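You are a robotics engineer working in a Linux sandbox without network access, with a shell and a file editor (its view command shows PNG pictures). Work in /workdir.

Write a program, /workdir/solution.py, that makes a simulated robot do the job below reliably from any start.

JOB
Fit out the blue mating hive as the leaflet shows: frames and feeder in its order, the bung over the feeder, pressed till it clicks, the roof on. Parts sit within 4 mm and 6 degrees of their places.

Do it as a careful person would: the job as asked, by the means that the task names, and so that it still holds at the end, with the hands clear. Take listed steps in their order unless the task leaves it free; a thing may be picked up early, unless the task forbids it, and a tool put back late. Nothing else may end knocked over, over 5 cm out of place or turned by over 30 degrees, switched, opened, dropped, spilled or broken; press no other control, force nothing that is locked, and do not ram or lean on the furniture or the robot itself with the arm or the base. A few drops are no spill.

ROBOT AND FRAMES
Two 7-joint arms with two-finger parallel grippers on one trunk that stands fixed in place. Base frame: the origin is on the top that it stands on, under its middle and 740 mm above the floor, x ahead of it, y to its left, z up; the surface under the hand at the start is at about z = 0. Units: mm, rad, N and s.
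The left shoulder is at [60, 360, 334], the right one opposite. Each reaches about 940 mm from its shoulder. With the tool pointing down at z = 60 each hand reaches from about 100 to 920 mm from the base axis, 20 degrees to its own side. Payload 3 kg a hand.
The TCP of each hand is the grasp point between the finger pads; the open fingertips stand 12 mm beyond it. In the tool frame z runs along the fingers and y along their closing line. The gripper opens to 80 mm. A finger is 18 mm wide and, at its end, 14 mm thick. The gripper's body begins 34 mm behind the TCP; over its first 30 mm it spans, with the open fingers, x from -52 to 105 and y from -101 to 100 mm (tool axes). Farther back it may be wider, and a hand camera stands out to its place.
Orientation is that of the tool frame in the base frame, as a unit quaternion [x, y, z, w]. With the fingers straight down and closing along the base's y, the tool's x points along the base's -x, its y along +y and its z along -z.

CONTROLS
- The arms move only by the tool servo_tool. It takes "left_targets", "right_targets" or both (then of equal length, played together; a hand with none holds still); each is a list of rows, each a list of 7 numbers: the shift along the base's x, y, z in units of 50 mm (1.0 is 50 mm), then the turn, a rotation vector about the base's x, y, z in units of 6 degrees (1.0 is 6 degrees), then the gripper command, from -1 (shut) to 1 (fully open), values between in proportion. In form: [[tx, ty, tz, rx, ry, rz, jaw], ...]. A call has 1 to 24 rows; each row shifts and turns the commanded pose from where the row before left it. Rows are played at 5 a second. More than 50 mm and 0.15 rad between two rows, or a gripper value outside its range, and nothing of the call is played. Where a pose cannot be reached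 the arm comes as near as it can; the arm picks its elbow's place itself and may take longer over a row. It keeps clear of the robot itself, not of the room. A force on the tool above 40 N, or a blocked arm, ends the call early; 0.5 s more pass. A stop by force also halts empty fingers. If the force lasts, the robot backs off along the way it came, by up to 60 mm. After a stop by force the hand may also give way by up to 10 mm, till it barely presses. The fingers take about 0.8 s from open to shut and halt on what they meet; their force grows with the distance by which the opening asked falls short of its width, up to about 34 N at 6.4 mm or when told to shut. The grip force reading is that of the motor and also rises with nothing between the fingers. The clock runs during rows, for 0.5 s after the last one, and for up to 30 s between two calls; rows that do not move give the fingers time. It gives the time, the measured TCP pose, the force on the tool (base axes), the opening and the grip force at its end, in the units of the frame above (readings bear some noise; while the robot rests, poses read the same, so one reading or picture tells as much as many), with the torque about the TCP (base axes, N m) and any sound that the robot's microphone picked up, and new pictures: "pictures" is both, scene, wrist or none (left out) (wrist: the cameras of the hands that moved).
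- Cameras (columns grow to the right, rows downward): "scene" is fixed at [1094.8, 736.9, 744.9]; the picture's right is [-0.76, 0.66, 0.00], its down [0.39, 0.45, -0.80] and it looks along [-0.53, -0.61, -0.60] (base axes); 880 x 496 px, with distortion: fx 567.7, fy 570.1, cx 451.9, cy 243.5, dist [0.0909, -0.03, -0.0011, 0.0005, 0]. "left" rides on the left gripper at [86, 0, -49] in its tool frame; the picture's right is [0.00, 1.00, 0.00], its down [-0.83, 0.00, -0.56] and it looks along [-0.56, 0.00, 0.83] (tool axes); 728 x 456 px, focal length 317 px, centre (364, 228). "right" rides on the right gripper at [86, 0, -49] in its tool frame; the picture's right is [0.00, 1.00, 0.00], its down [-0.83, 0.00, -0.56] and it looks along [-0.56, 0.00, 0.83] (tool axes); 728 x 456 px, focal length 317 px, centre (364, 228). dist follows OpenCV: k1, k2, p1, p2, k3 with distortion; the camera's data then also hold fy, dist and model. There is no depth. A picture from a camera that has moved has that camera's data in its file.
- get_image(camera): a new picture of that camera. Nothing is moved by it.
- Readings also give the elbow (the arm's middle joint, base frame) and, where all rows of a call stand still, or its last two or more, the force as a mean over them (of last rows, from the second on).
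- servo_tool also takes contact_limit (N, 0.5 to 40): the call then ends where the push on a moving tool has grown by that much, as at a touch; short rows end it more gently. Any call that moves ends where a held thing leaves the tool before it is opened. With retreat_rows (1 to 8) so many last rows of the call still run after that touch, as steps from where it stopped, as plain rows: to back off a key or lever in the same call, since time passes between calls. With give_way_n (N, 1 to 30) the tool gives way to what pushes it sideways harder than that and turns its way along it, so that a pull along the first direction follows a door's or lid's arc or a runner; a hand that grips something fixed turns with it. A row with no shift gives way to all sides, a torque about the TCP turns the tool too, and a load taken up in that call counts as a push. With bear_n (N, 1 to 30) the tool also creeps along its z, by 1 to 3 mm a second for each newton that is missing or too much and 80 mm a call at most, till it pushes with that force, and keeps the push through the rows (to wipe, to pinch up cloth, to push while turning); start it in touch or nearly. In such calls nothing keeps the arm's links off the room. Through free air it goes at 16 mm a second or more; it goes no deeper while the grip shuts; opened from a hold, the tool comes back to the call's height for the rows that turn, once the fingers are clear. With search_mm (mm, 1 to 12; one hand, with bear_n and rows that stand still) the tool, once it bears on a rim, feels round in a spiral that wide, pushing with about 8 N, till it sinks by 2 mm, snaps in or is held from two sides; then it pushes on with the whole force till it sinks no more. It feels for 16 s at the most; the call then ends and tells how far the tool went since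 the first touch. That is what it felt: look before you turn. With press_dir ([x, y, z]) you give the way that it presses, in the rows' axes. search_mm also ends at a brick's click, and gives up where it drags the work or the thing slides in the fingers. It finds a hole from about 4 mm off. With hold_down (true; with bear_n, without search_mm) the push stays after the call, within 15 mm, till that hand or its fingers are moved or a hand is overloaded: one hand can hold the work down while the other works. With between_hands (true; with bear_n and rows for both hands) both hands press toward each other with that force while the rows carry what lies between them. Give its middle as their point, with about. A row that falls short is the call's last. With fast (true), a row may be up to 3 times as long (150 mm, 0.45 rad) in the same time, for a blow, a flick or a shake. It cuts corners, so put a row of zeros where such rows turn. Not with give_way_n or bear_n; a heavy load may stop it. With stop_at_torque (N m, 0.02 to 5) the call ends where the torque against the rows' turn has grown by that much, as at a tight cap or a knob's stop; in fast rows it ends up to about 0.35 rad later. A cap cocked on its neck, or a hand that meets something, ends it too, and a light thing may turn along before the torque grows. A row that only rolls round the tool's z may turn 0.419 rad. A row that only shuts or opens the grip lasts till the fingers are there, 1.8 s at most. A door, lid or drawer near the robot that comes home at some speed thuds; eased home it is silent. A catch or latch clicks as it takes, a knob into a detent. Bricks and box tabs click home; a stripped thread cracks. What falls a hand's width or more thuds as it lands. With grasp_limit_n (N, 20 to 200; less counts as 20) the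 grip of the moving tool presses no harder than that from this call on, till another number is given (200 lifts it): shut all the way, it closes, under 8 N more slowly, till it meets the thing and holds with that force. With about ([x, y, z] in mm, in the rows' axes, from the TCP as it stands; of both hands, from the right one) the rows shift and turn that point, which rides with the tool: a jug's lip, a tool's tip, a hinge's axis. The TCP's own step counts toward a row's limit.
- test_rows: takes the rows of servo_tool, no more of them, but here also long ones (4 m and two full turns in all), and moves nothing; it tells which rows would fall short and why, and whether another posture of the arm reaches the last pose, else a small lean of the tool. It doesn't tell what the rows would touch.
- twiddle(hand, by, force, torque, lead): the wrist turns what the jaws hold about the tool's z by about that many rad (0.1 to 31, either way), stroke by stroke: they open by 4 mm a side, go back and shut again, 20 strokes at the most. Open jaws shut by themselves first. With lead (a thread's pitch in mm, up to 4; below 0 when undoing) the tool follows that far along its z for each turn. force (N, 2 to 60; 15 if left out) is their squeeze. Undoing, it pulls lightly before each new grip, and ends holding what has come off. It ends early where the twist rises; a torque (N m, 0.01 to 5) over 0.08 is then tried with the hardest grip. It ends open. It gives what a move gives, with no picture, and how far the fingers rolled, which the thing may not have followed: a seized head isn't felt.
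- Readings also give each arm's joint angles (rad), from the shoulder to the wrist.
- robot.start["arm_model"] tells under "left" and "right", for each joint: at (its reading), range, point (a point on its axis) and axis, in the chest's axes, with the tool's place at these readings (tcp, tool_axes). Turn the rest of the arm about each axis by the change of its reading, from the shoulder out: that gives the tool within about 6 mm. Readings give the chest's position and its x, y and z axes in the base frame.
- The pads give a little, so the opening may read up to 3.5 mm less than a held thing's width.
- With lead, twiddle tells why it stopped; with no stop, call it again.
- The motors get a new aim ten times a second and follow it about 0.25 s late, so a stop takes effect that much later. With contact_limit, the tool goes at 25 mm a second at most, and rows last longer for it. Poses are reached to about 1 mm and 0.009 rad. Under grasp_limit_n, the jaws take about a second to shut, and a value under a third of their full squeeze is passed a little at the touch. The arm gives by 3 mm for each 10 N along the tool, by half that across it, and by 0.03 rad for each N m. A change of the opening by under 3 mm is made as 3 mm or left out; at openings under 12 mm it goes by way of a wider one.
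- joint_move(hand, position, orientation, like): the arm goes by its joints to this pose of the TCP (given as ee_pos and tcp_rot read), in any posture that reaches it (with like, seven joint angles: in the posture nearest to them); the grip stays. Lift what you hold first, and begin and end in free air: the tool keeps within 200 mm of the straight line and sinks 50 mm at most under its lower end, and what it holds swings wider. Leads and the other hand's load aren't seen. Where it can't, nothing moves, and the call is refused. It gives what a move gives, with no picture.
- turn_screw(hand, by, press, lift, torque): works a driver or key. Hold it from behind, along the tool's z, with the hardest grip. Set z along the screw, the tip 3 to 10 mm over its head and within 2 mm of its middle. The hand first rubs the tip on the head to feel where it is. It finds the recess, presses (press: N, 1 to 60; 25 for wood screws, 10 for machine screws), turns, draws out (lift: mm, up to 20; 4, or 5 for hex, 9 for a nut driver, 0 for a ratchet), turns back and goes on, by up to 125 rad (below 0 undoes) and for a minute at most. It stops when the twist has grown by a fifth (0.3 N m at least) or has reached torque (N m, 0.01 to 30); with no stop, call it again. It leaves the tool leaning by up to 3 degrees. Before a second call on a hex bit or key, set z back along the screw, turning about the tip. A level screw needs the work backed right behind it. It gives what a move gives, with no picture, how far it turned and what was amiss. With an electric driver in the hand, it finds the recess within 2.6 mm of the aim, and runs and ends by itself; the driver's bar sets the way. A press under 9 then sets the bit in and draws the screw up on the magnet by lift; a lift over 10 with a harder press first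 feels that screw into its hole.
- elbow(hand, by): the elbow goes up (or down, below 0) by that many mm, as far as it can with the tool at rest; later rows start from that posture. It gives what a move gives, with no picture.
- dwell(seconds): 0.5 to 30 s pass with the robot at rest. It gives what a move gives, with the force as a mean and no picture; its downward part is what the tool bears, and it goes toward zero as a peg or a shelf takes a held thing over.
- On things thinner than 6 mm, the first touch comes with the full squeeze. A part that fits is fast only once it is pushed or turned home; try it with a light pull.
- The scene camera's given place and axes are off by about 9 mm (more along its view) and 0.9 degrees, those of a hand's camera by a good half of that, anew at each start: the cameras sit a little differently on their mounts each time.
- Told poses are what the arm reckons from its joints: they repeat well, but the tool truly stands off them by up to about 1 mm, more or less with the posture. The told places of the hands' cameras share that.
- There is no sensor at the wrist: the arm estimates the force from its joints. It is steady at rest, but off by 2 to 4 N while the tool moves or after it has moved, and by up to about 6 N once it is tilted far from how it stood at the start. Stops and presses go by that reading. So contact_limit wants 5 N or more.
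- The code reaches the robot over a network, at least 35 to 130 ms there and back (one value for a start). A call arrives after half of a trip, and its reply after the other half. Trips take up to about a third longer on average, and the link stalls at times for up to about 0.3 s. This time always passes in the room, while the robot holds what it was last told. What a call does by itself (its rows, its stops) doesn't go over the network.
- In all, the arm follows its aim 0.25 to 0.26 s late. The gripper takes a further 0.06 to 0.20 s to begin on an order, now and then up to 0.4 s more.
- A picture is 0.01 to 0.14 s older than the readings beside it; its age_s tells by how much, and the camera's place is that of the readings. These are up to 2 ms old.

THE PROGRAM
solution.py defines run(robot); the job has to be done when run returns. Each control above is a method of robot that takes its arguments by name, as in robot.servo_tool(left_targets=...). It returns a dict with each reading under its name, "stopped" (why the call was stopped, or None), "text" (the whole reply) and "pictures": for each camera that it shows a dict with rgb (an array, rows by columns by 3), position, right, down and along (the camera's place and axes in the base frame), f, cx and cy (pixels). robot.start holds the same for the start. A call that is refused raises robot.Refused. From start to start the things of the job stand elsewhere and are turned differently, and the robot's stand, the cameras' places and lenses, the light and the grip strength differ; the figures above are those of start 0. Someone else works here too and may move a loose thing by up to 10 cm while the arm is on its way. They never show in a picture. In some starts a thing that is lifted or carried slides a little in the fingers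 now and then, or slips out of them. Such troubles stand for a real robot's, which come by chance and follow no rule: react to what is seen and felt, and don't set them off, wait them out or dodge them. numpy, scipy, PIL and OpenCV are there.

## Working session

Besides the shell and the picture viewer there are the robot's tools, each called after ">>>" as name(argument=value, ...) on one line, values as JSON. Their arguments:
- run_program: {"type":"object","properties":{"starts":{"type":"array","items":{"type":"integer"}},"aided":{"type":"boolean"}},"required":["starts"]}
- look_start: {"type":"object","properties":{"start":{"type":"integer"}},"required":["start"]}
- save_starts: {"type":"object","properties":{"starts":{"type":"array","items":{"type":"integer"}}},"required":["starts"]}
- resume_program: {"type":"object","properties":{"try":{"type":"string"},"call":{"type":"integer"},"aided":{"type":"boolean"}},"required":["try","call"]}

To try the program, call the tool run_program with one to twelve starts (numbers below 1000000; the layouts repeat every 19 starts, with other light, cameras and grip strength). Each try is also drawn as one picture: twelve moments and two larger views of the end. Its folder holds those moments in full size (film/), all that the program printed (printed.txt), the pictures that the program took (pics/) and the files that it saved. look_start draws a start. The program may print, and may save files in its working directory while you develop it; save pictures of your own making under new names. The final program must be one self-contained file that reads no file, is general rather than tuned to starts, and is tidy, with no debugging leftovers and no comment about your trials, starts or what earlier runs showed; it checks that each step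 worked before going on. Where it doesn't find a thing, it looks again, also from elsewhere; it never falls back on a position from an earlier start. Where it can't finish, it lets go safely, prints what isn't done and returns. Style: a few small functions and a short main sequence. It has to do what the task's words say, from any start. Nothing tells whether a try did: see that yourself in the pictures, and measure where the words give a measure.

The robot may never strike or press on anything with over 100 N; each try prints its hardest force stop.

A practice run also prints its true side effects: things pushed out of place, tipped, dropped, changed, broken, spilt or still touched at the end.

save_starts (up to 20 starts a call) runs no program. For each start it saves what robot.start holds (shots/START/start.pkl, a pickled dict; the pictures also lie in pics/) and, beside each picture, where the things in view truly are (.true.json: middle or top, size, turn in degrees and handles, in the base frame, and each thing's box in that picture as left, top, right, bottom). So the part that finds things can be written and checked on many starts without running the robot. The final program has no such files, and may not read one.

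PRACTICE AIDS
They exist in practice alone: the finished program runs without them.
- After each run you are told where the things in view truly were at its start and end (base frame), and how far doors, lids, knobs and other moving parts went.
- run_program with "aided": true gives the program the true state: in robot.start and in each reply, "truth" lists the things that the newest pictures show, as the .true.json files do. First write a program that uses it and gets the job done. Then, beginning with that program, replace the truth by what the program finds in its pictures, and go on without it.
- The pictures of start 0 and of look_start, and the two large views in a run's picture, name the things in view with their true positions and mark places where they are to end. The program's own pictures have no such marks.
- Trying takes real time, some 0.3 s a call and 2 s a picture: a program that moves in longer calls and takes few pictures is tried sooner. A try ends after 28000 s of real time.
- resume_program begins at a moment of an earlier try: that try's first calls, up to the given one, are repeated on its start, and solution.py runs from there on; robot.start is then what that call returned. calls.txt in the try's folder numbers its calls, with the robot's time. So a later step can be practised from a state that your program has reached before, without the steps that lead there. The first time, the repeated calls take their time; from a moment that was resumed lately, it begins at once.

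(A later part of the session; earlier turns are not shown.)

>>> run_program(starts=[5,15,2,10,13,9], aided=true)

```text
start 5: the program ran to its end; ended at 40 s after 19 calls; force stops 0; side effects: none; picture: runs/005_start5/film.png
truly, at the start (base frame, mm): hive body middle [307.0, 277.0, 79.0], turned 179.0 degrees; floor slide middle [580.0, 168.0, 21.0], turned -10.0 degrees; entrance block middle [647.0, 302.0, 20.0], turned -157.0 degrees; yellow wax frame middle [401.0, 504.0, 69.0], turned 90.0 degrees; brown comb frame middle [400.0, 424.0, 69.0], turned 90.0 degrees; brown comb frame middle [401.0, 584.0, 69.0], turned 90.0 degrees; yellow wax frame middle [402.0, 624.0, 69.0], turned 90.0 degrees; yellow wax frame middle [401.0, 464.0, 69.0], turned 90.0 degrees; frame feeder middle [401.0, 544.0, 69.0], turned 90.0 degrees; crown board middle [603.0, 520.0, 24.0], turned 96.0 degrees; queen cage middle [568.0, -49.0, 50.0], turned 93.0 degrees; hive roof middle [526.0, -203.0, 49.0], turned -177.0 degrees; cork bung middle [478.0, -54.0, 32.0], turned 93.0 degrees; right hive board middle [491.0, 523.0, 54.0], turned 90.0 degrees; front hive board middle [588.0, 213.0, 5.0], turned 80.0 degrees; left hive board middle [523.0, -159.0, 33.0], turned 93.0 degrees
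truly, at the end (base frame, mm): hive body middle [407.0, 232.0, 79.0], turned 91.0 degrees; floor slide middle [580.0, 168.0, 21.0], turned -10.0 degrees; entrance block middle [647.0, 302.0, 20.0], turned -157.0 degrees; yellow wax frame middle [401.0, 504.0, 69.0], turned 90.0 degrees; brown comb frame middle [400.0, 424.0, 69.0], turned 90.0 degrees; brown comb frame middle [401.0, 584.0, 69.0], turned 90.0 degrees; yellow wax frame middle [402.0, 624.0, 69.0], turned 90.0 degrees; yellow wax frame middle [401.0, 464.0, 69.0], turned 90.0 degrees; frame feeder middle [401.0, 544.0, 69.0], turned 90.0 degrees; crown board middle [603.0, 520.0, 24.0], turned 96.0 degrees; queen cage middle [568.0, -49.0, 50.0], turned 93.0 degrees; hive roof middle [526.0, -203.0, 49.0], turned -177.0 degrees; cork bung middle [478.0, -54.0, 32.0], turned 93.0 degrees; front hive board middle [588.0, 213.0, 5.0], turned 80.0 degrees; hive leaflet middle [211.0, -94.0, 133.0], turned 85.0 degrees; right hive board middle [491.0, 523.0, 54.0], turned 90.0 degrees
 [34.0, 34.0, 22.0], 'yaw': 93.0, 'tilt': 0, 'foot_top_z': [21.0, 43.0]}, {'name': 'front hive board', 'centre': [588.0, 213.0, 5.0], 'size': [280.0, 160.0, 10.0], 'yaw': 80.0, 'tilt': 0, 'foot_top_z': [0.0, 10.0]}, {'name': 'right hive board', 'centre': [491.0, 523.0, 54.0], 'size': [260.0, 336.0, 108.0], 'yaw': 90.0, 'tilt': 0, 'foot_top_z': [0.0, 108.0]}], 'pictures': {}}
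l  [306.  198.9 219.2] [-0.8 -0.  -0.2] err [ 0.3 -1.1  1.2 -0.2  0.   0.2] f [1.3 0.4 1.2] w 50.2 0.0 q7 0.264 t 24.5 real 12.9  
l  [306.2 199.1 129.4] [-1.1  0.1 -0.2] err [ 0.5 -0.9  1.4 -0.2  0.1 -0.1] f [ 1.6 -1.   1.4] w 50.2 0.1 q7 0.18 t 26.3 real 6.9  
l shut [306.  199.4 129.5] [-1.   0.1 -0. ] err [ 0.3 -0.6  1.5  0.   0.1 -0. ] f [ 0.6 -1.3  1.3] w 20.1 34.5 q7 0.187 t 27.5 real 4.5  
l lift [305.7 200.1 259.6] [-1.   0.1 -0.2] err [ 0.   0.1  1.6 -0.2  0.1 -0. ] f [ 1.2 -0.9 -8.4] w 20.1 35.6 q7 0.206 t 29.9 real 16.2  
time_s: 29.9
left_ee_pos: [305.7, 200.1, 259.6]
left_tcp_rot: [0.009, 1.0, -0.002, -0.001]
left_force: [1.2, -0.9, -8.4]
left_mean force: [0.58, -0.79, -8.0]
left_ft_torque: [-0.54, 0.13, -0.03]
left_gripper_width: 20.1
left_grip_force: 35.6
left_joint angles: [0.098, -0.841, 0.524, 2.92, 0.452, 1.038, 0.206]
left_elbow: [-131.0, 337.0, 597.9]
right_ee_pos: [499.1, -396.1, 404.5]
right_tcp_rot: [-0.688, 0.726, 0.01, -0.012]
right_force: [0.3, -0.7, -1.6]
right_mean force: [0.36, -0.68, -1.69]
right_ft_torque: [0.12, -0.11, -0.01]
right_gripper_width: 80.2
right_grip_force: 0.0
right_joint angles: [-0.115, -0.351, 0.03, 2.248, 0.007, 1.276, -1.606]
right_elbow: [28.8, -354.1, 659.0]
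left joints allow a turn about the tool's z of: [5.061, -2.269]
chest position: [-0.1, -0.1, 333.9]
chest axes: [[1.0, 0.0, -0.0001], [0.0, 1.0, -0.0001], [0.0001, 0.0001, 1.0]]
l  [326.8 233.6 259.4] [-89.8   0.2   0.1] err [-0.2 -1.4  1.4  0.2 -0.1  0.2] f [ 1.7 -1.  -8. ] w 20.1 34.5 q7 -1.204 t 33.7 real 20.2  
l  [326.6 233.9 154. ] [-89.6  -0.2  -0. ] err [-0.4 -1.1  1.  -0.2  0.   0.4] f [ 1.2  0.6 -6.9] w 20.1 34.7 q7 -1.41 t 35.5 real 8.6  
l  [327.9 232.4 133.4] [-89.4   0.1   0.6] err [ 0.9 -2.6  5.4  0.1 -0.6  0.6] f [ 2.3 -1.9 -0.9] w 20.1 35.0 q7 -1.44 t 37.1 real 12.2  
l  [327.8 232.2 132.9] [-89.6   0.3   0.5] err [ 0.8 -2.8  4.9  0.3 -0.5  0.4] f [ 0.4 -0.7  0.1] w 50.2 0.0 q7 -1.436 t 38.8 real 6.1  
l  [326.3 234.  279.2] [-90.2  -0.1   0.1] err [-0.7 -1.   1.2 -0.1 -0.1 -0.2] f [ 0.9 -0.3  0.9] w 50.2 0.2 q7 -1.449 t 40.2 real 6.2  
clock 1798473934.6807797

start 15: the program ran to its end; ended at 36 s after 19 calls; force stops 0; side effects: none; picture: runs/005_start15/film.png
truly, at the start (base frame, mm): hive body middle [320.0, 279.0, 79.0], turned -18.0 degrees; floor slide middle [588.0, 171.0, 21.0], turned -1.0 degrees; entrance block middle [675.0, 328.0, 19.0], turned 7.0 degrees; yellow wax frame middle [387.0, 541.0, 69.0], turned 94.0 degrees; brown comb frame middle [393.0, 461.0, 69.0], turned 94.0 degrees; brown comb frame middle [382.0, 621.0, 69.0], turned 94.0 degrees; yellow wax frame middle [379.0, 661.0, 69.0], turned 94.0 degrees; yellow wax frame middle [390.0, 501.0, 69.0], turned 94.0 degrees; frame feeder middle [384.0, 581.0, 69.0], turned 94.0 degrees; crown board middle [544.0, 636.0, 24.0], turned 94.0 degrees; queen cage middle [651.0, -33.0, 46.0], turned 175.0 degrees; hive roof middle [525.0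, -257.0, 49.0], turned -61.0 degrees; cork bung middle [499.0, -45.0, 32.0], turned 87.0 degrees; right hive board middle [476.0, 568.0, 54.0], turned 94.0 degrees; left hive board middle [533.0, -155.0, 33.0], turned 87.0 degrees; front hive board middle [588.0, 217.0, 5.0], turned 89.0 degrees
truly, at the end (base frame, mm): hive body middle [405.0, 235.0, 79.0], turned 90.0 degrees; floor slide middle [588.0, 171.0, 21.0], turned -1.0 degrees; entrance block middle [675.0, 328.0, 19.0], turned 7.0 degrees; yellow wax frame middle [387.0, 541.0, 69.0], turned 94.0 degrees; brown comb frame middle [393.0, 461.0, 69.0], turned 94.0 degrees; brown comb frame middle [382.0, 621.0, 69.0], turned 94.0 degrees; yellow wax frame middle [379.0, 661.0, 69.0], turned 94.0 degrees; yellow wax frame middle [390.0, 501.0, 69.0], turned 94.0 degrees; frame feeder middle [384.0, 581.0, 69.0], turned 94.0 degrees; crown board middle [544.0, 636.0, 24.0], turned 94.0 degrees; queen cage middle [651.0, -33.0, 46.0], turned 175.0 degrees; hive roof middle [525.0, -257.0, 49.0], turned -61.0 degrees; cork bung middle [499.0, -45.0, 32.0], turned 87.0 degrees; front hive board middle [588.0, 217.0, 5.0], turned 89.0 degrees; hive leaflet middle [217.0, -89.0, 133.0], turned 97.0 degrees; right hive board middle [476.0, 568.0, 54.0], turned 94.0 degrees
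0, 'tilt': 0, 'foot_top_z': [21.0, 43.0]}, {'name': 'front hive board', 'centre': [588.0, 217.0, 5.0], 'size': [280.0, 160.0, 10.0], 'yaw': 89.0, 'tilt': 0, 'foot_top_z': [0.0, 10.0]}, {'name': 'right hive board', 'centre': [476.0, 568.0, 54.0], 'size': [260.0, 336.0, 108.0], 'yaw': 94.0, 'tilt': 0, 'foot_top_z': [0.0, 108.0]}], 'pictures': {}}
l  [343.2 352.9 218.6] [161.9  -0.   -0.1] err [-0.6  0.7  0.6  0.1 -0.  -0.1] f [-2.3 -0.7  0.3] w 50.0 0.0 q7 -3.136 t 20.2 real 4.4  
l  [343.4 352.3 128.3] [162.1  -0.1  -0.2] err [-0.4  0.1  0.3  0.2  0.1  0.1] f [-2.  -0.8  2.1] w 50.0 0.1 q7 -2.861 t 22.0 real 4.2  
l shut [343.1 352.1 128.4] [162.1   0.    0. ] err [-0.7 -0.1  0.4 -0.  -0.   0.1] f [-3.2 -1.6  1.6] w 20.0 36.6 q7 -2.864 t 23.6 real 7.7  
l lift [343.1 352.6 258.7] [162.1   0.1  -0.4] err [-0.7  0.4  0.7  0.3 -0.2  0.1] f [-0.3 -0.6 -8.4] w 20.0 37.1 q7 -2.929 t 26.0 real 15.6  
time_s: 26.0
left_ee_pos: [343.1, 352.6, 258.7]
left_tcp_rot: [0.988, -0.156, 0.001, -0.003]
left_force: [-0.3, -0.6, -8.4]
left_mean force: [-1.28, 0.54, -8.16]
left_ft_torque: [0.61, -0.4, -0.22]
left_gripper_width: 20.0
left_grip_force: 37.1
left_joint angles: [0.674, -0.979, -0.696, 2.929, -0.632, 1.147, -2.929]
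left_elbow: [-84.1, 542.9, 563.0]
right_ee_pos: [514.4, -434.5, 410.1]
right_tcp_rot: [-0.671, 0.741, 0.016, -0.024]
right_force: [-1.2, -0.8, -1.5]
right_mean force: [-1.17, -0.93, -1.49]
right_ft_torque: [0.18, -0.1, 0.03]
right_gripper_width: 80.0
right_grip_force: 0.0
right_joint angles: [-0.134, -0.276, -0.019, 2.159, -0.023, 1.314, -1.618]
right_elbow: [52.9, -360.9, 660.9]
left joints allow a turn about the tool's z of: [1.047, -6.109]
chest position: [0.2, -0.2, 334.0]
chest axes: [[1.0, -0.0001, -0.0001], [0.0001, 1.0, -0.0001], [0.0001, 0.0001, 1.0]]
l  [326.5 235.3 258.8] [-90.3  -0.3   0. ] err [-0.5  0.3  0.8 -0.3 -0.  -0.3] f [-1.1 -0.7 -9.1] w 20.0 36.9 q7 -1.065 t 30.2 real 24.2  
l  [326.8 235.4 153. ] [-90.   0.   0.] err [-0.2  0.4  0.   0.   0.  -0. ] f [ 0.1  1.2 -7.4] w 20.0 36.9 q7 -0.833 t 31.9 real 9.2  
l  [326.5 235.8 128.8] [-90.   -0.    0.2] err [-0.5  0.8  0.8  0.  -0.2 -0. ] f [-1.6  0.7 -8.9] w 20.0 37.3 q7 -0.801 t 33.5 real 10.5  
l  [327.6 234.8 129. ] [-90.    0.1   0.1] err [ 0.6 -0.2  1.   0.1 -0.1 -0. ] f [-0.7  1.3  0.6] w 50.0 0.1 q7 -0.801 t 34.7 real 4.3  
l  [326.7 236.  278.8] [-90.    0.1   0.1] err [-0.3  1.   0.8  0.1 -0.1 -0. ] f [0.8 0.1 1.4] w 50.0 0.2 q7 -0.808 t 36.0 real 7.2  
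clock 1798473848.2905061

start 2: the program ran to its end; ended at 18 s after 9 calls; force stops 0; side effects: none; picture: runs/005_start2/film.png
truly, at the start (base frame, mm): hive body middle [416.0, -93.0, 79.0], turned 90.0 degrees; floor slide middle [612.0, -145.0, 21.0], turned 2.0 degrees; entrance block middle [612.0, -1.0, 20.0], turned 92.0 degrees; yellow wax frame middle [394.0, 207.0, 69.0], turned 92.0 degrees; brown comb frame middle [397.0, 127.0, 69.0], turned 92.0 degrees; brown comb frame middle [392.0, 287.0, 69.0], turned 92.0 degrees; yellow wax frame middle [391.0, 327.0, 69.0], turned 92.0 degrees; yellow wax frame middle [395.0, 167.0, 69.0], turned 92.0 degrees; frame feeder middle [393.0, 247.0, 69.0], turned 92.0 degrees; crown board middle [602.0, 291.0, 24.0], turned 98.0 degrees; queen cage middle [649.0, -331.0, 46.0], turned 85.0 degrees; hive roof middle [494.0, -543.0, 49.0], turned 94.0 degrees; cork bung middle [486.0, -342.0, 32.0], turned 96.0 degrees; front hive board middle [611.0, -99.0, 5.0], turned 92.0 degrees; right hive board middle [484.0, 230.0, 54.0], turned 92.0 degrees; left hive board middle [536.0, -445.0, 33.0], turned 96.0 degrees
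truly, at the end (base frame, mm): hive body middle [416.0, -93.0, 79.0], turned 90.0 degrees; floor slide middle [612.0, -145.0, 21.0], turned 2.0 degrees; entrance block middle [612.0, -1.0, 20.0], turned 92.0 degrees; yellow wax frame middle [394.0, 207.0, 69.0], turned 92.0 degrees; brown comb frame middle [397.0, 127.0, 69.0], turned 92.0 degrees; brown comb frame middle [392.0, 287.0, 69.0], turned 92.0 degrees; yellow wax frame middle [391.0, 327.0, 69.0], turned 92.0 degrees; yellow wax frame middle [395.0, 167.0, 69.0], turned 92.0 degrees; frame feeder middle [393.0, 247.0, 69.0], turned 92.0 degrees; crown board middle [602.0, 291.0, 24.0], turned 98.0 degrees; queen cage middle [649.0, -331.0, 46.0], turned 85.0 degrees; hive roof middle [494.0, -543.0, 49.0], turned 94.0 degrees; cork bung middle [486.0, -342.0, 32.0], turned 96.0 degrees; front hive board middle [611.0, -99.0, 5.0], turned 92.0 degrees; left hive board middle [536.0, -445.0, 33.0], turned 96.0 degrees; hive leaflet middle [235.0, -414.0, 133.0], turned 90.0 degrees
clock 1798473688.4054365
None 1.8
l  [449.6 559.7 400.3] [-45.1  -0.3   0.2] err [-0.4 -0.3  0.3 -0.  -0.4 -0.1] f [ 2.  -1.6  0.8] w 80.1 0.0 q7 -1.161 t 3.5 real 4.5  
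r  [424.4 -75.  333.5] [44.8 29.9 -0.1] err [-0.5  0.1 -0.1  0.  -0.1 -0.2] f [-0.8 -0.8 -1.6] w 80.1 0.1 q7 -0.073 t 5.1 real 5.0  
r  [ 426.9 -148.8  327.8] [110.   10.1  -0.2] err [-0.5  0.2  0.2 -0.  -0.2  0.1] f [-1.   1.5 -2.1] w 80.1 0.0 q7 -1.274 t 7.0 real 7.5  
r  [525.5 -92.4 304.3] [-179.8   -5.2    0.1] err [-0.6  0.6  0.2 -0.1  0.2  0.2] f [-1.2 -0.4 -1.6] w 80.1 0.1 q7 -2.66 t 9.0 real 6.7  
r  [ 480.1 -349.2  400.3] [90.2 -0.2 -0. ] err [ 0.1  0.8  0.3  0.2 -0.   0.2] f [-0.5  0.9 -2.2] w 80.1 0.0 q7 -1.487 t 11.5 real 7.1  
l  [ 424.6 -111.5  334. ] [-45.   30.1  -0. ] err [-0.3 -0.6  0.4  0.1  0.1  0.1] f [ 2.2  0.6 -0.9] w 80.1 0.0 q7 0.258 t 14.1 real 10.5  
l  [427.9 -37.  328. ] [-110.    10.    -0.1] err [ 0.5 -0.   0.4  0.1  0.1 -0. ] f [0.1 0.9 0.4] w 80.1 0.0 q7 -0.962 t 16.1 real 7.3  
l  [525.6 -93.1 304.1] [179.9  -5.2   0.1] err [-0.5 -0.1  0.  -0.1  0.2 -0.1] f [-0.1  1.7  0.7] w 80.1 0.1 q7 -2.231 t 18.0 real 7.0  
clock 1798473752.10285

start 10: the program ran to its end; ended at 20 s after 9 calls; force stops 0; side effects: none; picture: runs/005_start10/film.png
truly, at the start (base frame, mm): hive body middle [396.0, 236.0, 79.0], turned 88.0 degrees; floor slide middle [613.0, 128.0, 21.0], turned 3.0 degrees; entrance block middle [610.0, 272.0, 20.0], turned 93.0 degrees; yellow wax frame middle [414.0, 518.0, 69.0], turned 91.0 degrees; brown comb frame middle [415.0, 438.0, 69.0], turned 91.0 degrees; brown comb frame middle [412.0, 598.0, 69.0], turned 91.0 degrees; yellow wax frame middle [411.0, 638.0, 69.0], turned 91.0 degrees; yellow wax frame middle [414.0, 478.0, 69.0], turned 91.0 degrees; frame feeder middle [413.0, 558.0, 69.0], turned 91.0 degrees; crown board middle [593.0, 542.0, 24.0], turned 91.0 degrees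; queen cage middle [627.0, -17.0, 46.0], turned 17.0 degrees; hive roof middle [594.0, -216.0, 47.0], turned -85.0 degrees; cork bung middle [457.0, -31.0, 32.0], turned 93.0 degrees; right hive board middle [503.0, 540.0, 54.0], turned 91.0 degrees; front hive board middle [610.0, 174.0, 5.0], turned 93.0 degrees; left hive board middle [503.0, -137.0, 33.0], turned 93.0 degrees
truly, at the end (base frame, mm): hive body middle [396.0, 236.0, 79.0], turned 88.0 degrees; floor slide middle [613.0, 128.0, 21.0], turned 3.0 degrees; entrance block middle [610.0, 272.0, 20.0], turned 93.0 degrees; yellow wax frame middle [414.0, 518.0, 69.0], turned 91.0 degrees; brown comb frame middle [415.0, 438.0, 69.0], turned 91.0 degrees; brown comb frame middle [412.0, 598.0, 69.0], turned 91.0 degrees; yellow wax frame middle [411.0, 638.0, 69.0], turned 91.0 degrees; yellow wax frame middle [414.0, 478.0, 69.0], turned 91.0 degrees; frame feeder middle [413.0, 558.0, 69.0], turned 91.0 degrees; crown board middle [593.0, 542.0, 24.0], turned 91.0 degrees; queen cage middle [627.0, -17.0, 46.0], turned 17.0 degrees; hive roof middle [594.0, -216.0, 47.0], turned -85.0 degrees; cork bung middle [457.0, -31.0, 32.0], turned 93.0 degrees; front hive board middle [610.0, 174.0, 5.0], turned 93.0 degrees; right hive board middle [503.0, 540.0, 54.0], turned 91.0 degrees
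clock 1798473685.9925961
None 2.8
l  [449.3 559.7 399.9] [-45.3  -0.3  -0. ] err [-0.7 -0.3 -0.1 -0.2 -0.2 -0.3] f [-0.2 -1.6  1.8] w 80.0 0.0 q7 -1.236 t 4.4 real 4.2  
r  [427.5 185.3 341.3] [39.1 30.6 -0.1] err [ 22.6 -68.9   7.7  -0.4   0.3  -5.9] f [-0.9  1.3 -0.3] w 80.0 0.0 q7 0.328 t 7.3 real 8.7  
r  [429.7 111.3 335.9] [104.8  10.8   1.8] err [ 22.3 -69.    8.3  -1.3   1.5  -5.6] f [-0.1  1.7  0.8] w 80.0 0.1 q7 -0.803 t 9.6 real 8.5  
r  [528.2 167.1 311.7] [175.   -4.3   3.5] err [ 22.1 -69.2   7.6  -3.5  -0.5  -4.7] f [-0.3  1.6 -0.8] w 80.0 0.1 q7 -2.117 t 11.6 real 7.8  
r  [ 503.4 -418.   407.6] [85.   0.6  2.7] err [ 23.4 -68.    7.6  -0.5   2.8  -5. ] f [2.2 1.1 0. ] w 80.0 0.0 q7 -1.576 t 14.4 real 8.8  
l  [404.7 218.3 333.2] [-45.1  30.3   0.1] err [-0.2 -0.2 -0.4  0.3  0.2 -0.1] f [0.8 0.7 0.8] w 80.0 0.1 q7 -0.379 t 16.1 real 7.4  
l  [407.2 291.8 327.7] [-110.    10.2   -0.1] err [-0.2 -0.5  0.1  0.2  0.1  0.1] f [-0.2 -2.3  1.1] w 80.0 0.1 q7 -1.642 t 18.1 real 7.7  
l  [506.5 235.5 304.3] [179.9  -5.   -0.1] err [ 0.4 -0.8  0.2  0.1  0.  -0.1] f [-0.6  0.2  1.8] w 80.0 0.1 q7 -2.875 t 20.1 real 6.8  
clock 1798473756.1596577

start 13: the program ran to its end; ended at 19 s after 9 calls; force stops 0; side effects: none; picture: runs/005_start13/film.png
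truly, at the start (base frame, mm): hive body middle [389.0, 241.0, 79.0], turned 89.0 degrees; floor slide middle [588.0, 121.0, 21.0], turned -5.0 degrees; entrance block middle [605.0, 264.0, 20.0], turned 85.0 degrees; yellow wax frame middle [300.0, 613.0, 69.0], turned 70.0 degrees; brown comb frame middle [272.0, 538.0, 69.0], turned 70.0 degrees; brown comb frame middle [328.0, 688.0, 69.0], turned 70.0 degrees; yellow wax frame middle [342.0, 726.0, 69.0], turned 70.0 degrees; yellow wax frame middle [286.0, 576.0, 69.0], turned 70.0 degrees; frame feeder middle [314.0, 651.0, 69.0], turned 70.0 degrees; crown board middle [514.0, 592.0, 24.0], turned -114.0 degrees; queen cage middle [641.0, -28.0, 46.0], turned 16.0 degrees; hive roof middle [546.0, -259.0, 49.0], turned 82.0 degrees; cork bung middle [458.0, -54.0, 32.0], turned 90.0 degrees; right hive board middle [391.0, 601.0, 54.0], turned 70.0 degrees; front hive board middle [591.0, 167.0, 5.0], turned 85.0 degrees; left hive board middle [498.0, -162.0, 33.0], turned 90.0 degrees
truly, at the end (base frame, mm): hive body middle [389.0, 241.0, 79.0], turned 89.0 degrees; floor slide middle [588.0, 121.0, 21.0], turned -5.0 degrees; entrance block middle [605.0, 264.0, 20.0], turned 85.0 degrees; yellow wax frame middle [300.0, 613.0, 69.0], turned 70.0 degrees; brown comb frame middle [272.0, 538.0, 69.0], turned 70.0 degrees; brown comb frame middle [328.0, 688.0, 69.0], turned 70.0 degrees; yellow wax frame middle [342.0, 726.0, 69.0], turned 70.0 degrees; yellow wax frame middle [286.0, 576.0, 69.0], turned 70.0 degrees; frame feeder middle [314.0, 651.0, 69.0], turned 70.0 degrees; crown board middle [514.0, 592.0, 24.0], turned -114.0 degrees; queen cage middle [641.0, -28.0, 46.0], turned 16.0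 degrees; hive roof middle [546.0, -259.0, 49.0], turned 82.0 degrees; cork bung middle [458.0, -54.0, 32.0], turned 90.0 degrees; front hive board middle [591.0, 167.0, 5.0], turned 85.0 degrees
clock 1798473684.7409334
None 2.5
l  [449.1 560.8 400.5] [-45.3  -0.1   0. ] err [-0.9  0.8  0.5 -0.  -0.1 -0.3] f [0.  1.2 1.1] w 80.0 0.1 q7 -1.229 t 4.2 real 5.0  
r  [420.8 190.5 341.6] [39.2 30.4  0. ] err [ 22.9 -68.5   8.   -0.3   0.3  -5.8] f [-1.5 -2.9 -1.7] w 80.0 0.2 q7 0.344 t 7.2 real 9.4  
r  [423.  116.  335.3] [105.3  10.6   2. ] err [ 22.6 -69.2   7.7  -1.2   1.7  -5.1] f [-1.1 -0.2 -1.8] w 80.0 0.0 q7 -0.791 t 9.4 real 8.7  
r  [521.6 172.  311.6] [175.2  -4.4   3.4] err [ 22.5 -69.2   7.5  -3.4  -0.4  -4.6] f [-1.2 -2.8 -0.3] w 80.0 0.1 q7 -2.091 t 11.4 real 8.0  
r  [ 501.8 -419.8  407.6] [85.2  0.2  2.8] err [ 21.8 -69.8   7.6  -0.1   2.8  -4.8] f [-0.8  0.1  0. ] w 80.0 0.0 q7 -1.611 t 13.6 real 5.8  
l  [397.5 223.  334.2] [-44.8  30.1   0.4] err [-0.4 -0.3  0.6  0.3 -0.1 -0. ] f [1.5 2.9 1. ] w 80.0 0.0 q7 -0.387 t 15.2 real 9.5  
l  [400.  296.7 328. ] [-109.9    9.8    0. ] err [-0.4 -0.5  0.4 -0.2  0.1  0.1] f [ 0.5  0.6 -1.6] w 80.0 0.0 q7 -1.646 t 17.2 real 8.1  
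l  [498.8 241.1 304.3] [-180.    -5.    -0.2] err [-0.3 -0.1  0.2  0.2  0.  -0. ] f [-0.6  2.2 -0.9] w 80.0 0.1 q7 -2.868 t 19.2 real 8.0  
clock 1798473757.7835248

start 9: the program ran to its end; ended at 20 s after 9 calls; force stops 0; side effects: none; picture: runs/005_start9/film.png
truly, at the start (base frame, mm): hive body middle [397.0, 239.0, 79.0], turned 86.0 degrees; floor slide middle [597.0, 101.0, 21.0], turned -176.0 degrees; entrance block middle [645.0, 265.0, 20.0], turned 160.0 degrees; yellow wax frame middle [418.0, 511.0, 69.0], turned 89.0 degrees; brown comb frame middle [417.0, 431.0, 69.0], turned 89.0 degrees; brown comb frame middle [419.0, 591.0, 69.0], turned 89.0 degrees; yellow wax frame middle [420.0, 631.0, 69.0], turned 89.0 degrees; yellow wax frame middle [418.0, 471.0, 69.0], turned 89.0 degrees; frame feeder middle [419.0, 551.0, 69.0], turned 89.0 degrees; crown board middle [598.0, 528.0, 24.0], turned 89.0 degrees; queen cage middle [613.0, -69.0, 46.0], turned -14.0 degrees; hive roof middle [557.0, -217.0, 49.0], turned -172.0 degrees; cork bung middle [434.0, -76.0, 32.0], turned 100.0 degrees; right hive board middle [508.0, 529.0, 54.0], turned 89.0 degrees; front hive board middle [598.0, 168.0, 5.0], turned 91.0 degrees; left hive board middle [492.0, -176.0, 33.0], turned 100.0 degrees
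truly, at the end (base frame, mm): hive body middle [397.0, 239.0, 79.0], turned 86.0 degrees; floor slide middle [597.0, 101.0, 21.0], turned -176.0 degrees; entrance block middle [645.0, 265.0, 20.0], turned 160.0 degrees; yellow wax frame middle [418.0, 511.0, 69.0], turned 89.0 degrees; brown comb frame middle [417.0, 431.0, 69.0], turned 89.0 degrees; brown comb frame middle [419.0, 591.0, 69.0], turned 89.0 degrees; yellow wax frame middle [420.0, 631.0, 69.0], turned 89.0 degrees; yellow wax frame middle [418.0, 471.0, 69.0], turned 89.0 degrees; frame feeder middle [419.0, 551.0, 69.0], turned 89.0 degrees; crown board middle [598.0, 528.0, 24.0], turned 89.0 degrees; queen cage middle [613.0, -69.0, 46.0], turned -14.0 degrees; hive roof middle [557.0, -217.0, 49.0], turned -172.0 degrees; cork bung middle [434.0, -76.0, 32.0], turned 100.0 degrees; front hive board middle [598.0, 168.0, 5.0], turned 91.0 degrees; right hive board middle [508.0, 529.0, 54.0], turned 89.0 degrees
clock 1798473767.4028797
None 2.4
l  [449.5 560.1 400.2] [-45.3  -0.3  -0. ] err [-0.5  0.1  0.2 -0.2 -0.2 -0.3] f [ 1.3 -0.1  1.1] w 80.0 0.1 q7 -1.197 t 4.4 real 5.5  
r  [429.  183.7 342. ] [38.7 30.6 -0.1] err [ 23.1 -73.8   8.4  -0.4   0.4  -6.2] f [-2.1 -0.7 -2.2] w 80.0 0.0 q7 0.34 t 7.2 real 10.3  
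r  [432.2 109.3 336.1] [104.6  10.7   1.9] err [ 23.8 -74.3   8.5  -1.2   1.5  -5.7] f [-1.8  0.  -1.1] w 80.0 0.2 q7 -0.798 t 9.5 real 7.7  
r  [530.1 165.1 312. ] [174.7  -4.5   3.5] err [ 23.  -74.5   7.9  -3.5  -0.3  -5. ] f [-1.3 -2.2 -0.1] w 80.0 0.1 q7 -2.1 t 11.5 real 7.6  
r  [ 503.9 -422.9  408.4] [84.8  0.8  3. ] err [ 23.9 -72.9   8.4  -0.6   3.1  -5.2] f [-3.8 -0.1 -0.3] w 80.0 0.1 q7 -1.606 t 14.3 real 7.4  
l  [405.7 221.2 334. ] [-45.   30.    0.1] err [-0.2 -0.6  0.4  0.1 -0.  -0.1] f [-0.5  1.8  2.5] w 80.0 0.1 q7 -0.354 t 15.9 real 7.2  
l  [408.6 295.5 328. ] [-110.    10.     0.1] err [ 0.2 -0.1  0.4 -0.  -0.1 -0. ] f [-0.4  0.3 -1.1] w 80.0 0.0 q7 -1.599 t 17.9 real 6.3  
l  [507.6 239.4 304.1] [179.7  -5.2   0.1] err [ 0.5 -0.2  0.  -0.1  0.2 -0.3] f [-0.1  0.1 -0.2] w 80.0 0.0 q7 -2.869 t 19.9 real 6.1  
clock 1798473835.1020887
```

```bash
cd /workdir; grep clock runs/*/printed.txt; cat runs/*_start5/printed.txt | cut -c1-330 | sed 's/  */ /g'
```

```text
runs/005_start10/printed.txt:clock 1798473685.9925961
runs/005_start10/printed.txt:clock 1798473756.1596577
runs/005_start13/printed.txt:clock 1798473684.7409334
runs/005_start13/printed.txt:clock 1798473757.7835248
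runs/005_start15/printed.txt:clock 1798473688.2242758
runs/005_start15/printed.txt:clock 1798473848.2905061
runs/005_start2/printed.txt:clock 1798473688.4054365
runs/005_start2/printed.txt:clock 1798473752.10285
runs/005_start5/printed.txt:clock 1798473767.4362352
runs/005_start5/printed.txt:clock 1798473934.6807797
runs/005_start9/printed.txt:clock 1798473767.4028797
runs/005_start9/printed.txt:clock 1798473835.1020887
clock 1798473767.4362352
None 2.4
l [449.5 559.7 399.9] [-45. -0. 0.3] err [-0.5 -0.3 -0.1 0.2 -0.2 -0. ] f [ 0.4 -0.4 -0.1] w 80.2 0.0 q7 -1.213 t 4.2 real 4.3 
r [344.1 239.9 338.4] [41.5 30.5 0.3] err [ 19.4 -46. 4.8 -0.2 0.5 -3.7] f [-0.3 -1.9 -1.1] w 80.2 0.0 q7 0.466 t 7.0 real 9.4 
r [346.8 165.8 332. ] [106.8 10.4 1.1] err [ 19.6 -46.2 4.4 -0.7 0.9 -3.4] f [ 0.9 1.2 -0.1] w 80.2 0.1 q7 -0.656 t 9.3 real 10.2 
r [445.1 221.5 308.2] [176.8 -4.8 2. ] err [ 19.2 -46.5 4.1 -2. -0.2 -3. ] f [-0.1 -1.7 0. ] w 80.2 0.1 q7 -1.979 t 11.3 real 6.9 
r [ 498.9 -396. 404.7] [86.8 -0.3 1.8] err [ 18.9 -46. 4.7 0.3 1.8 -3.2] f [-0.1 0.7 -0.4] w 80.2 0.0 q7 -1.607 t 13.4 real 7.0 
l [324.5 250.5 333.4] [-45. 30. 0.1] err [-0.2 0.4 -0.2 0.1 -0. -0.1] f [ 2.4 -1.3 0.7] w 80.2 0.0 q7 -0.492 t 15.1 real 7.1 
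l [327.3 323.9 327.5] [-110.2 10. -0.1] err [ 0.1 -0.1 -0.1 0.1 0.1 -0.2] f [ 0.9 -0.3 0.8] w 80.2 0.1 q7 -1.644 t 17.1 real 7.6 
l [426. 268.3 303.9] [179.9 -5. 0.2] err [ 0.1 0.3 -0.2 -0.2 0. -0.1] f [-0.1 -0.4 0.6] w 80.2 0.1 q7 -2.772 t 19.1 real 6.5 
{'stopped': None, 'text': 'left hand would fall short: row 1, 2 (row 1: joint 2, 7 at its end (1 is at the shoulder); short by 17.0 mm and 0.349 rad; another posture of the arm reaches the last pose)', 'left hand would fall short': 'row 1, 2 (row 1: joint 2, 7 at its end (1 is at the shoulder); short by 17.0 mm and 0.349 rad; an
l [306. 198.9 219.2] [-0.8 -0. -0.2] err [ 0.3 -1.1 1.2 -0.2 0. 0.2] f [1.3 0.4 1.2] w 50.2 0.0 q7 0.264 t 24.5 real 12.9 
l [306.2 199.1 129.4] [-1.1 0.1 -0.2] err [ 0.5 -0.9 1.4 -0.2 0.1 -0.1] f [ 1.6 -1. 1.4] w 50.2 0.1 q7 0.18 t 26.3 real 6.9 
l shut [306. 199.4 129.5] [-1. 0.1 -0. ] err [ 0.3 -0.6 1.5 0. 0.1 -0. ] f [ 0.6 -1.3 1.3] w 20.1 34.5 q7 0.187 t 27.5 real 4.5 
l lift [305.7 200.1 259.6] [-1. 0.1 -0.2] err [ 0. 0.1 1.6 -0.2 0.1 -0. ] f [ 1.2 -0.9 -8.4] w 20.1 35.6 q7 0.206 t 29.9 real 16.2 
time_s: 29.9
left_ee_pos: [305.7, 200.1, 259.6]
left_tcp_rot: [0.009, 1.0, -0.002, -0.001]
left_force: [1.2, -0.9, -8.4]
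left_mean force: [0.58, -0.79, -8.0]
left_ft_torque: [-0.54, 0.13, -0.03]
left_gripper_width: 20.1
left_grip_force: 35.6
left_joint angles: [0.098, -0.841, 0.524, 2.92, 0.452, 1.038, 0.206]
left_elbow: [-131.0, 337.0, 597.9]
right_ee_pos: [499.1, -396.1, 404.5]
right_tcp_rot: [-0.688, 0.726, 0.01, -0.012]
right_force: [0.3, -0.7, -1.6]
right_mean force: [0.36, -0.68, -1.69]
right_ft_torque: [0.12, -0.11, -0.01]
right_gripper_width: 80.2
right_grip_force: 0.0
right_joint angles: [-0.115, -0.351, 0.03, 2.248, 0.007, 1.276, -1.606]
right_elbow: [28.8, -354.1, 659.0]
left joints allow a turn about the tool's z of: [5.061, -2.269]
chest position: [-0.1, -0.1, 333.9]
chest axes: [[1.0, 0.0, -0.0001], [0.0, 1.0, -0.0001], [0.0001, 0.0001, 1.0]]
l [326.8 233.6 259.4] [-89.8 0.2 0.1] err [-0.2 -1.4 1.4 0.2 -0.1 0.2] f [ 1.7 -1. -8. ] w 20.1 34.5 q7 -1.204 t 33.7 real 20.2 
l [326.6 233.9 154. ] [-89.6 -0.2 -0. ] err [-0.4 -1.1 1. -0.2 0. 0.4] f [ 1.2 0.6 -6.9] w 20.1 34.7 q7 -1.41 t 35.5 real 8.6 
l [327.9 232.4 133.4] [-89.4 0.1 0.6] err [ 0.9 -2.6 5.4 0.1 -0.6 0.6] f [ 2.3 -1.9 -0.9] w 20.1 35.0 q7 -1.44 t 37.1 real 12.2 
l [327.8 232.2 132.9] [-89.6 0.3 0.5] err [ 0.8 -2.8 4.9 0.3 -0.5 0.4] f [ 0.4 -0.7 0.1] w 50.2 0.0 q7 -1.436 t 38.8 real 6.1 
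l [326.3 234. 279.2] [-90.2 -0.1 0.1] err [-0.7 -1. 1.2 -0.1 -0.1 -0.2] f [ 0.9 -0.3 0.9] w 50.2 0.2 q7 -1.449 t 40.2 real 6.2 
clock 1798473934.6807797
```

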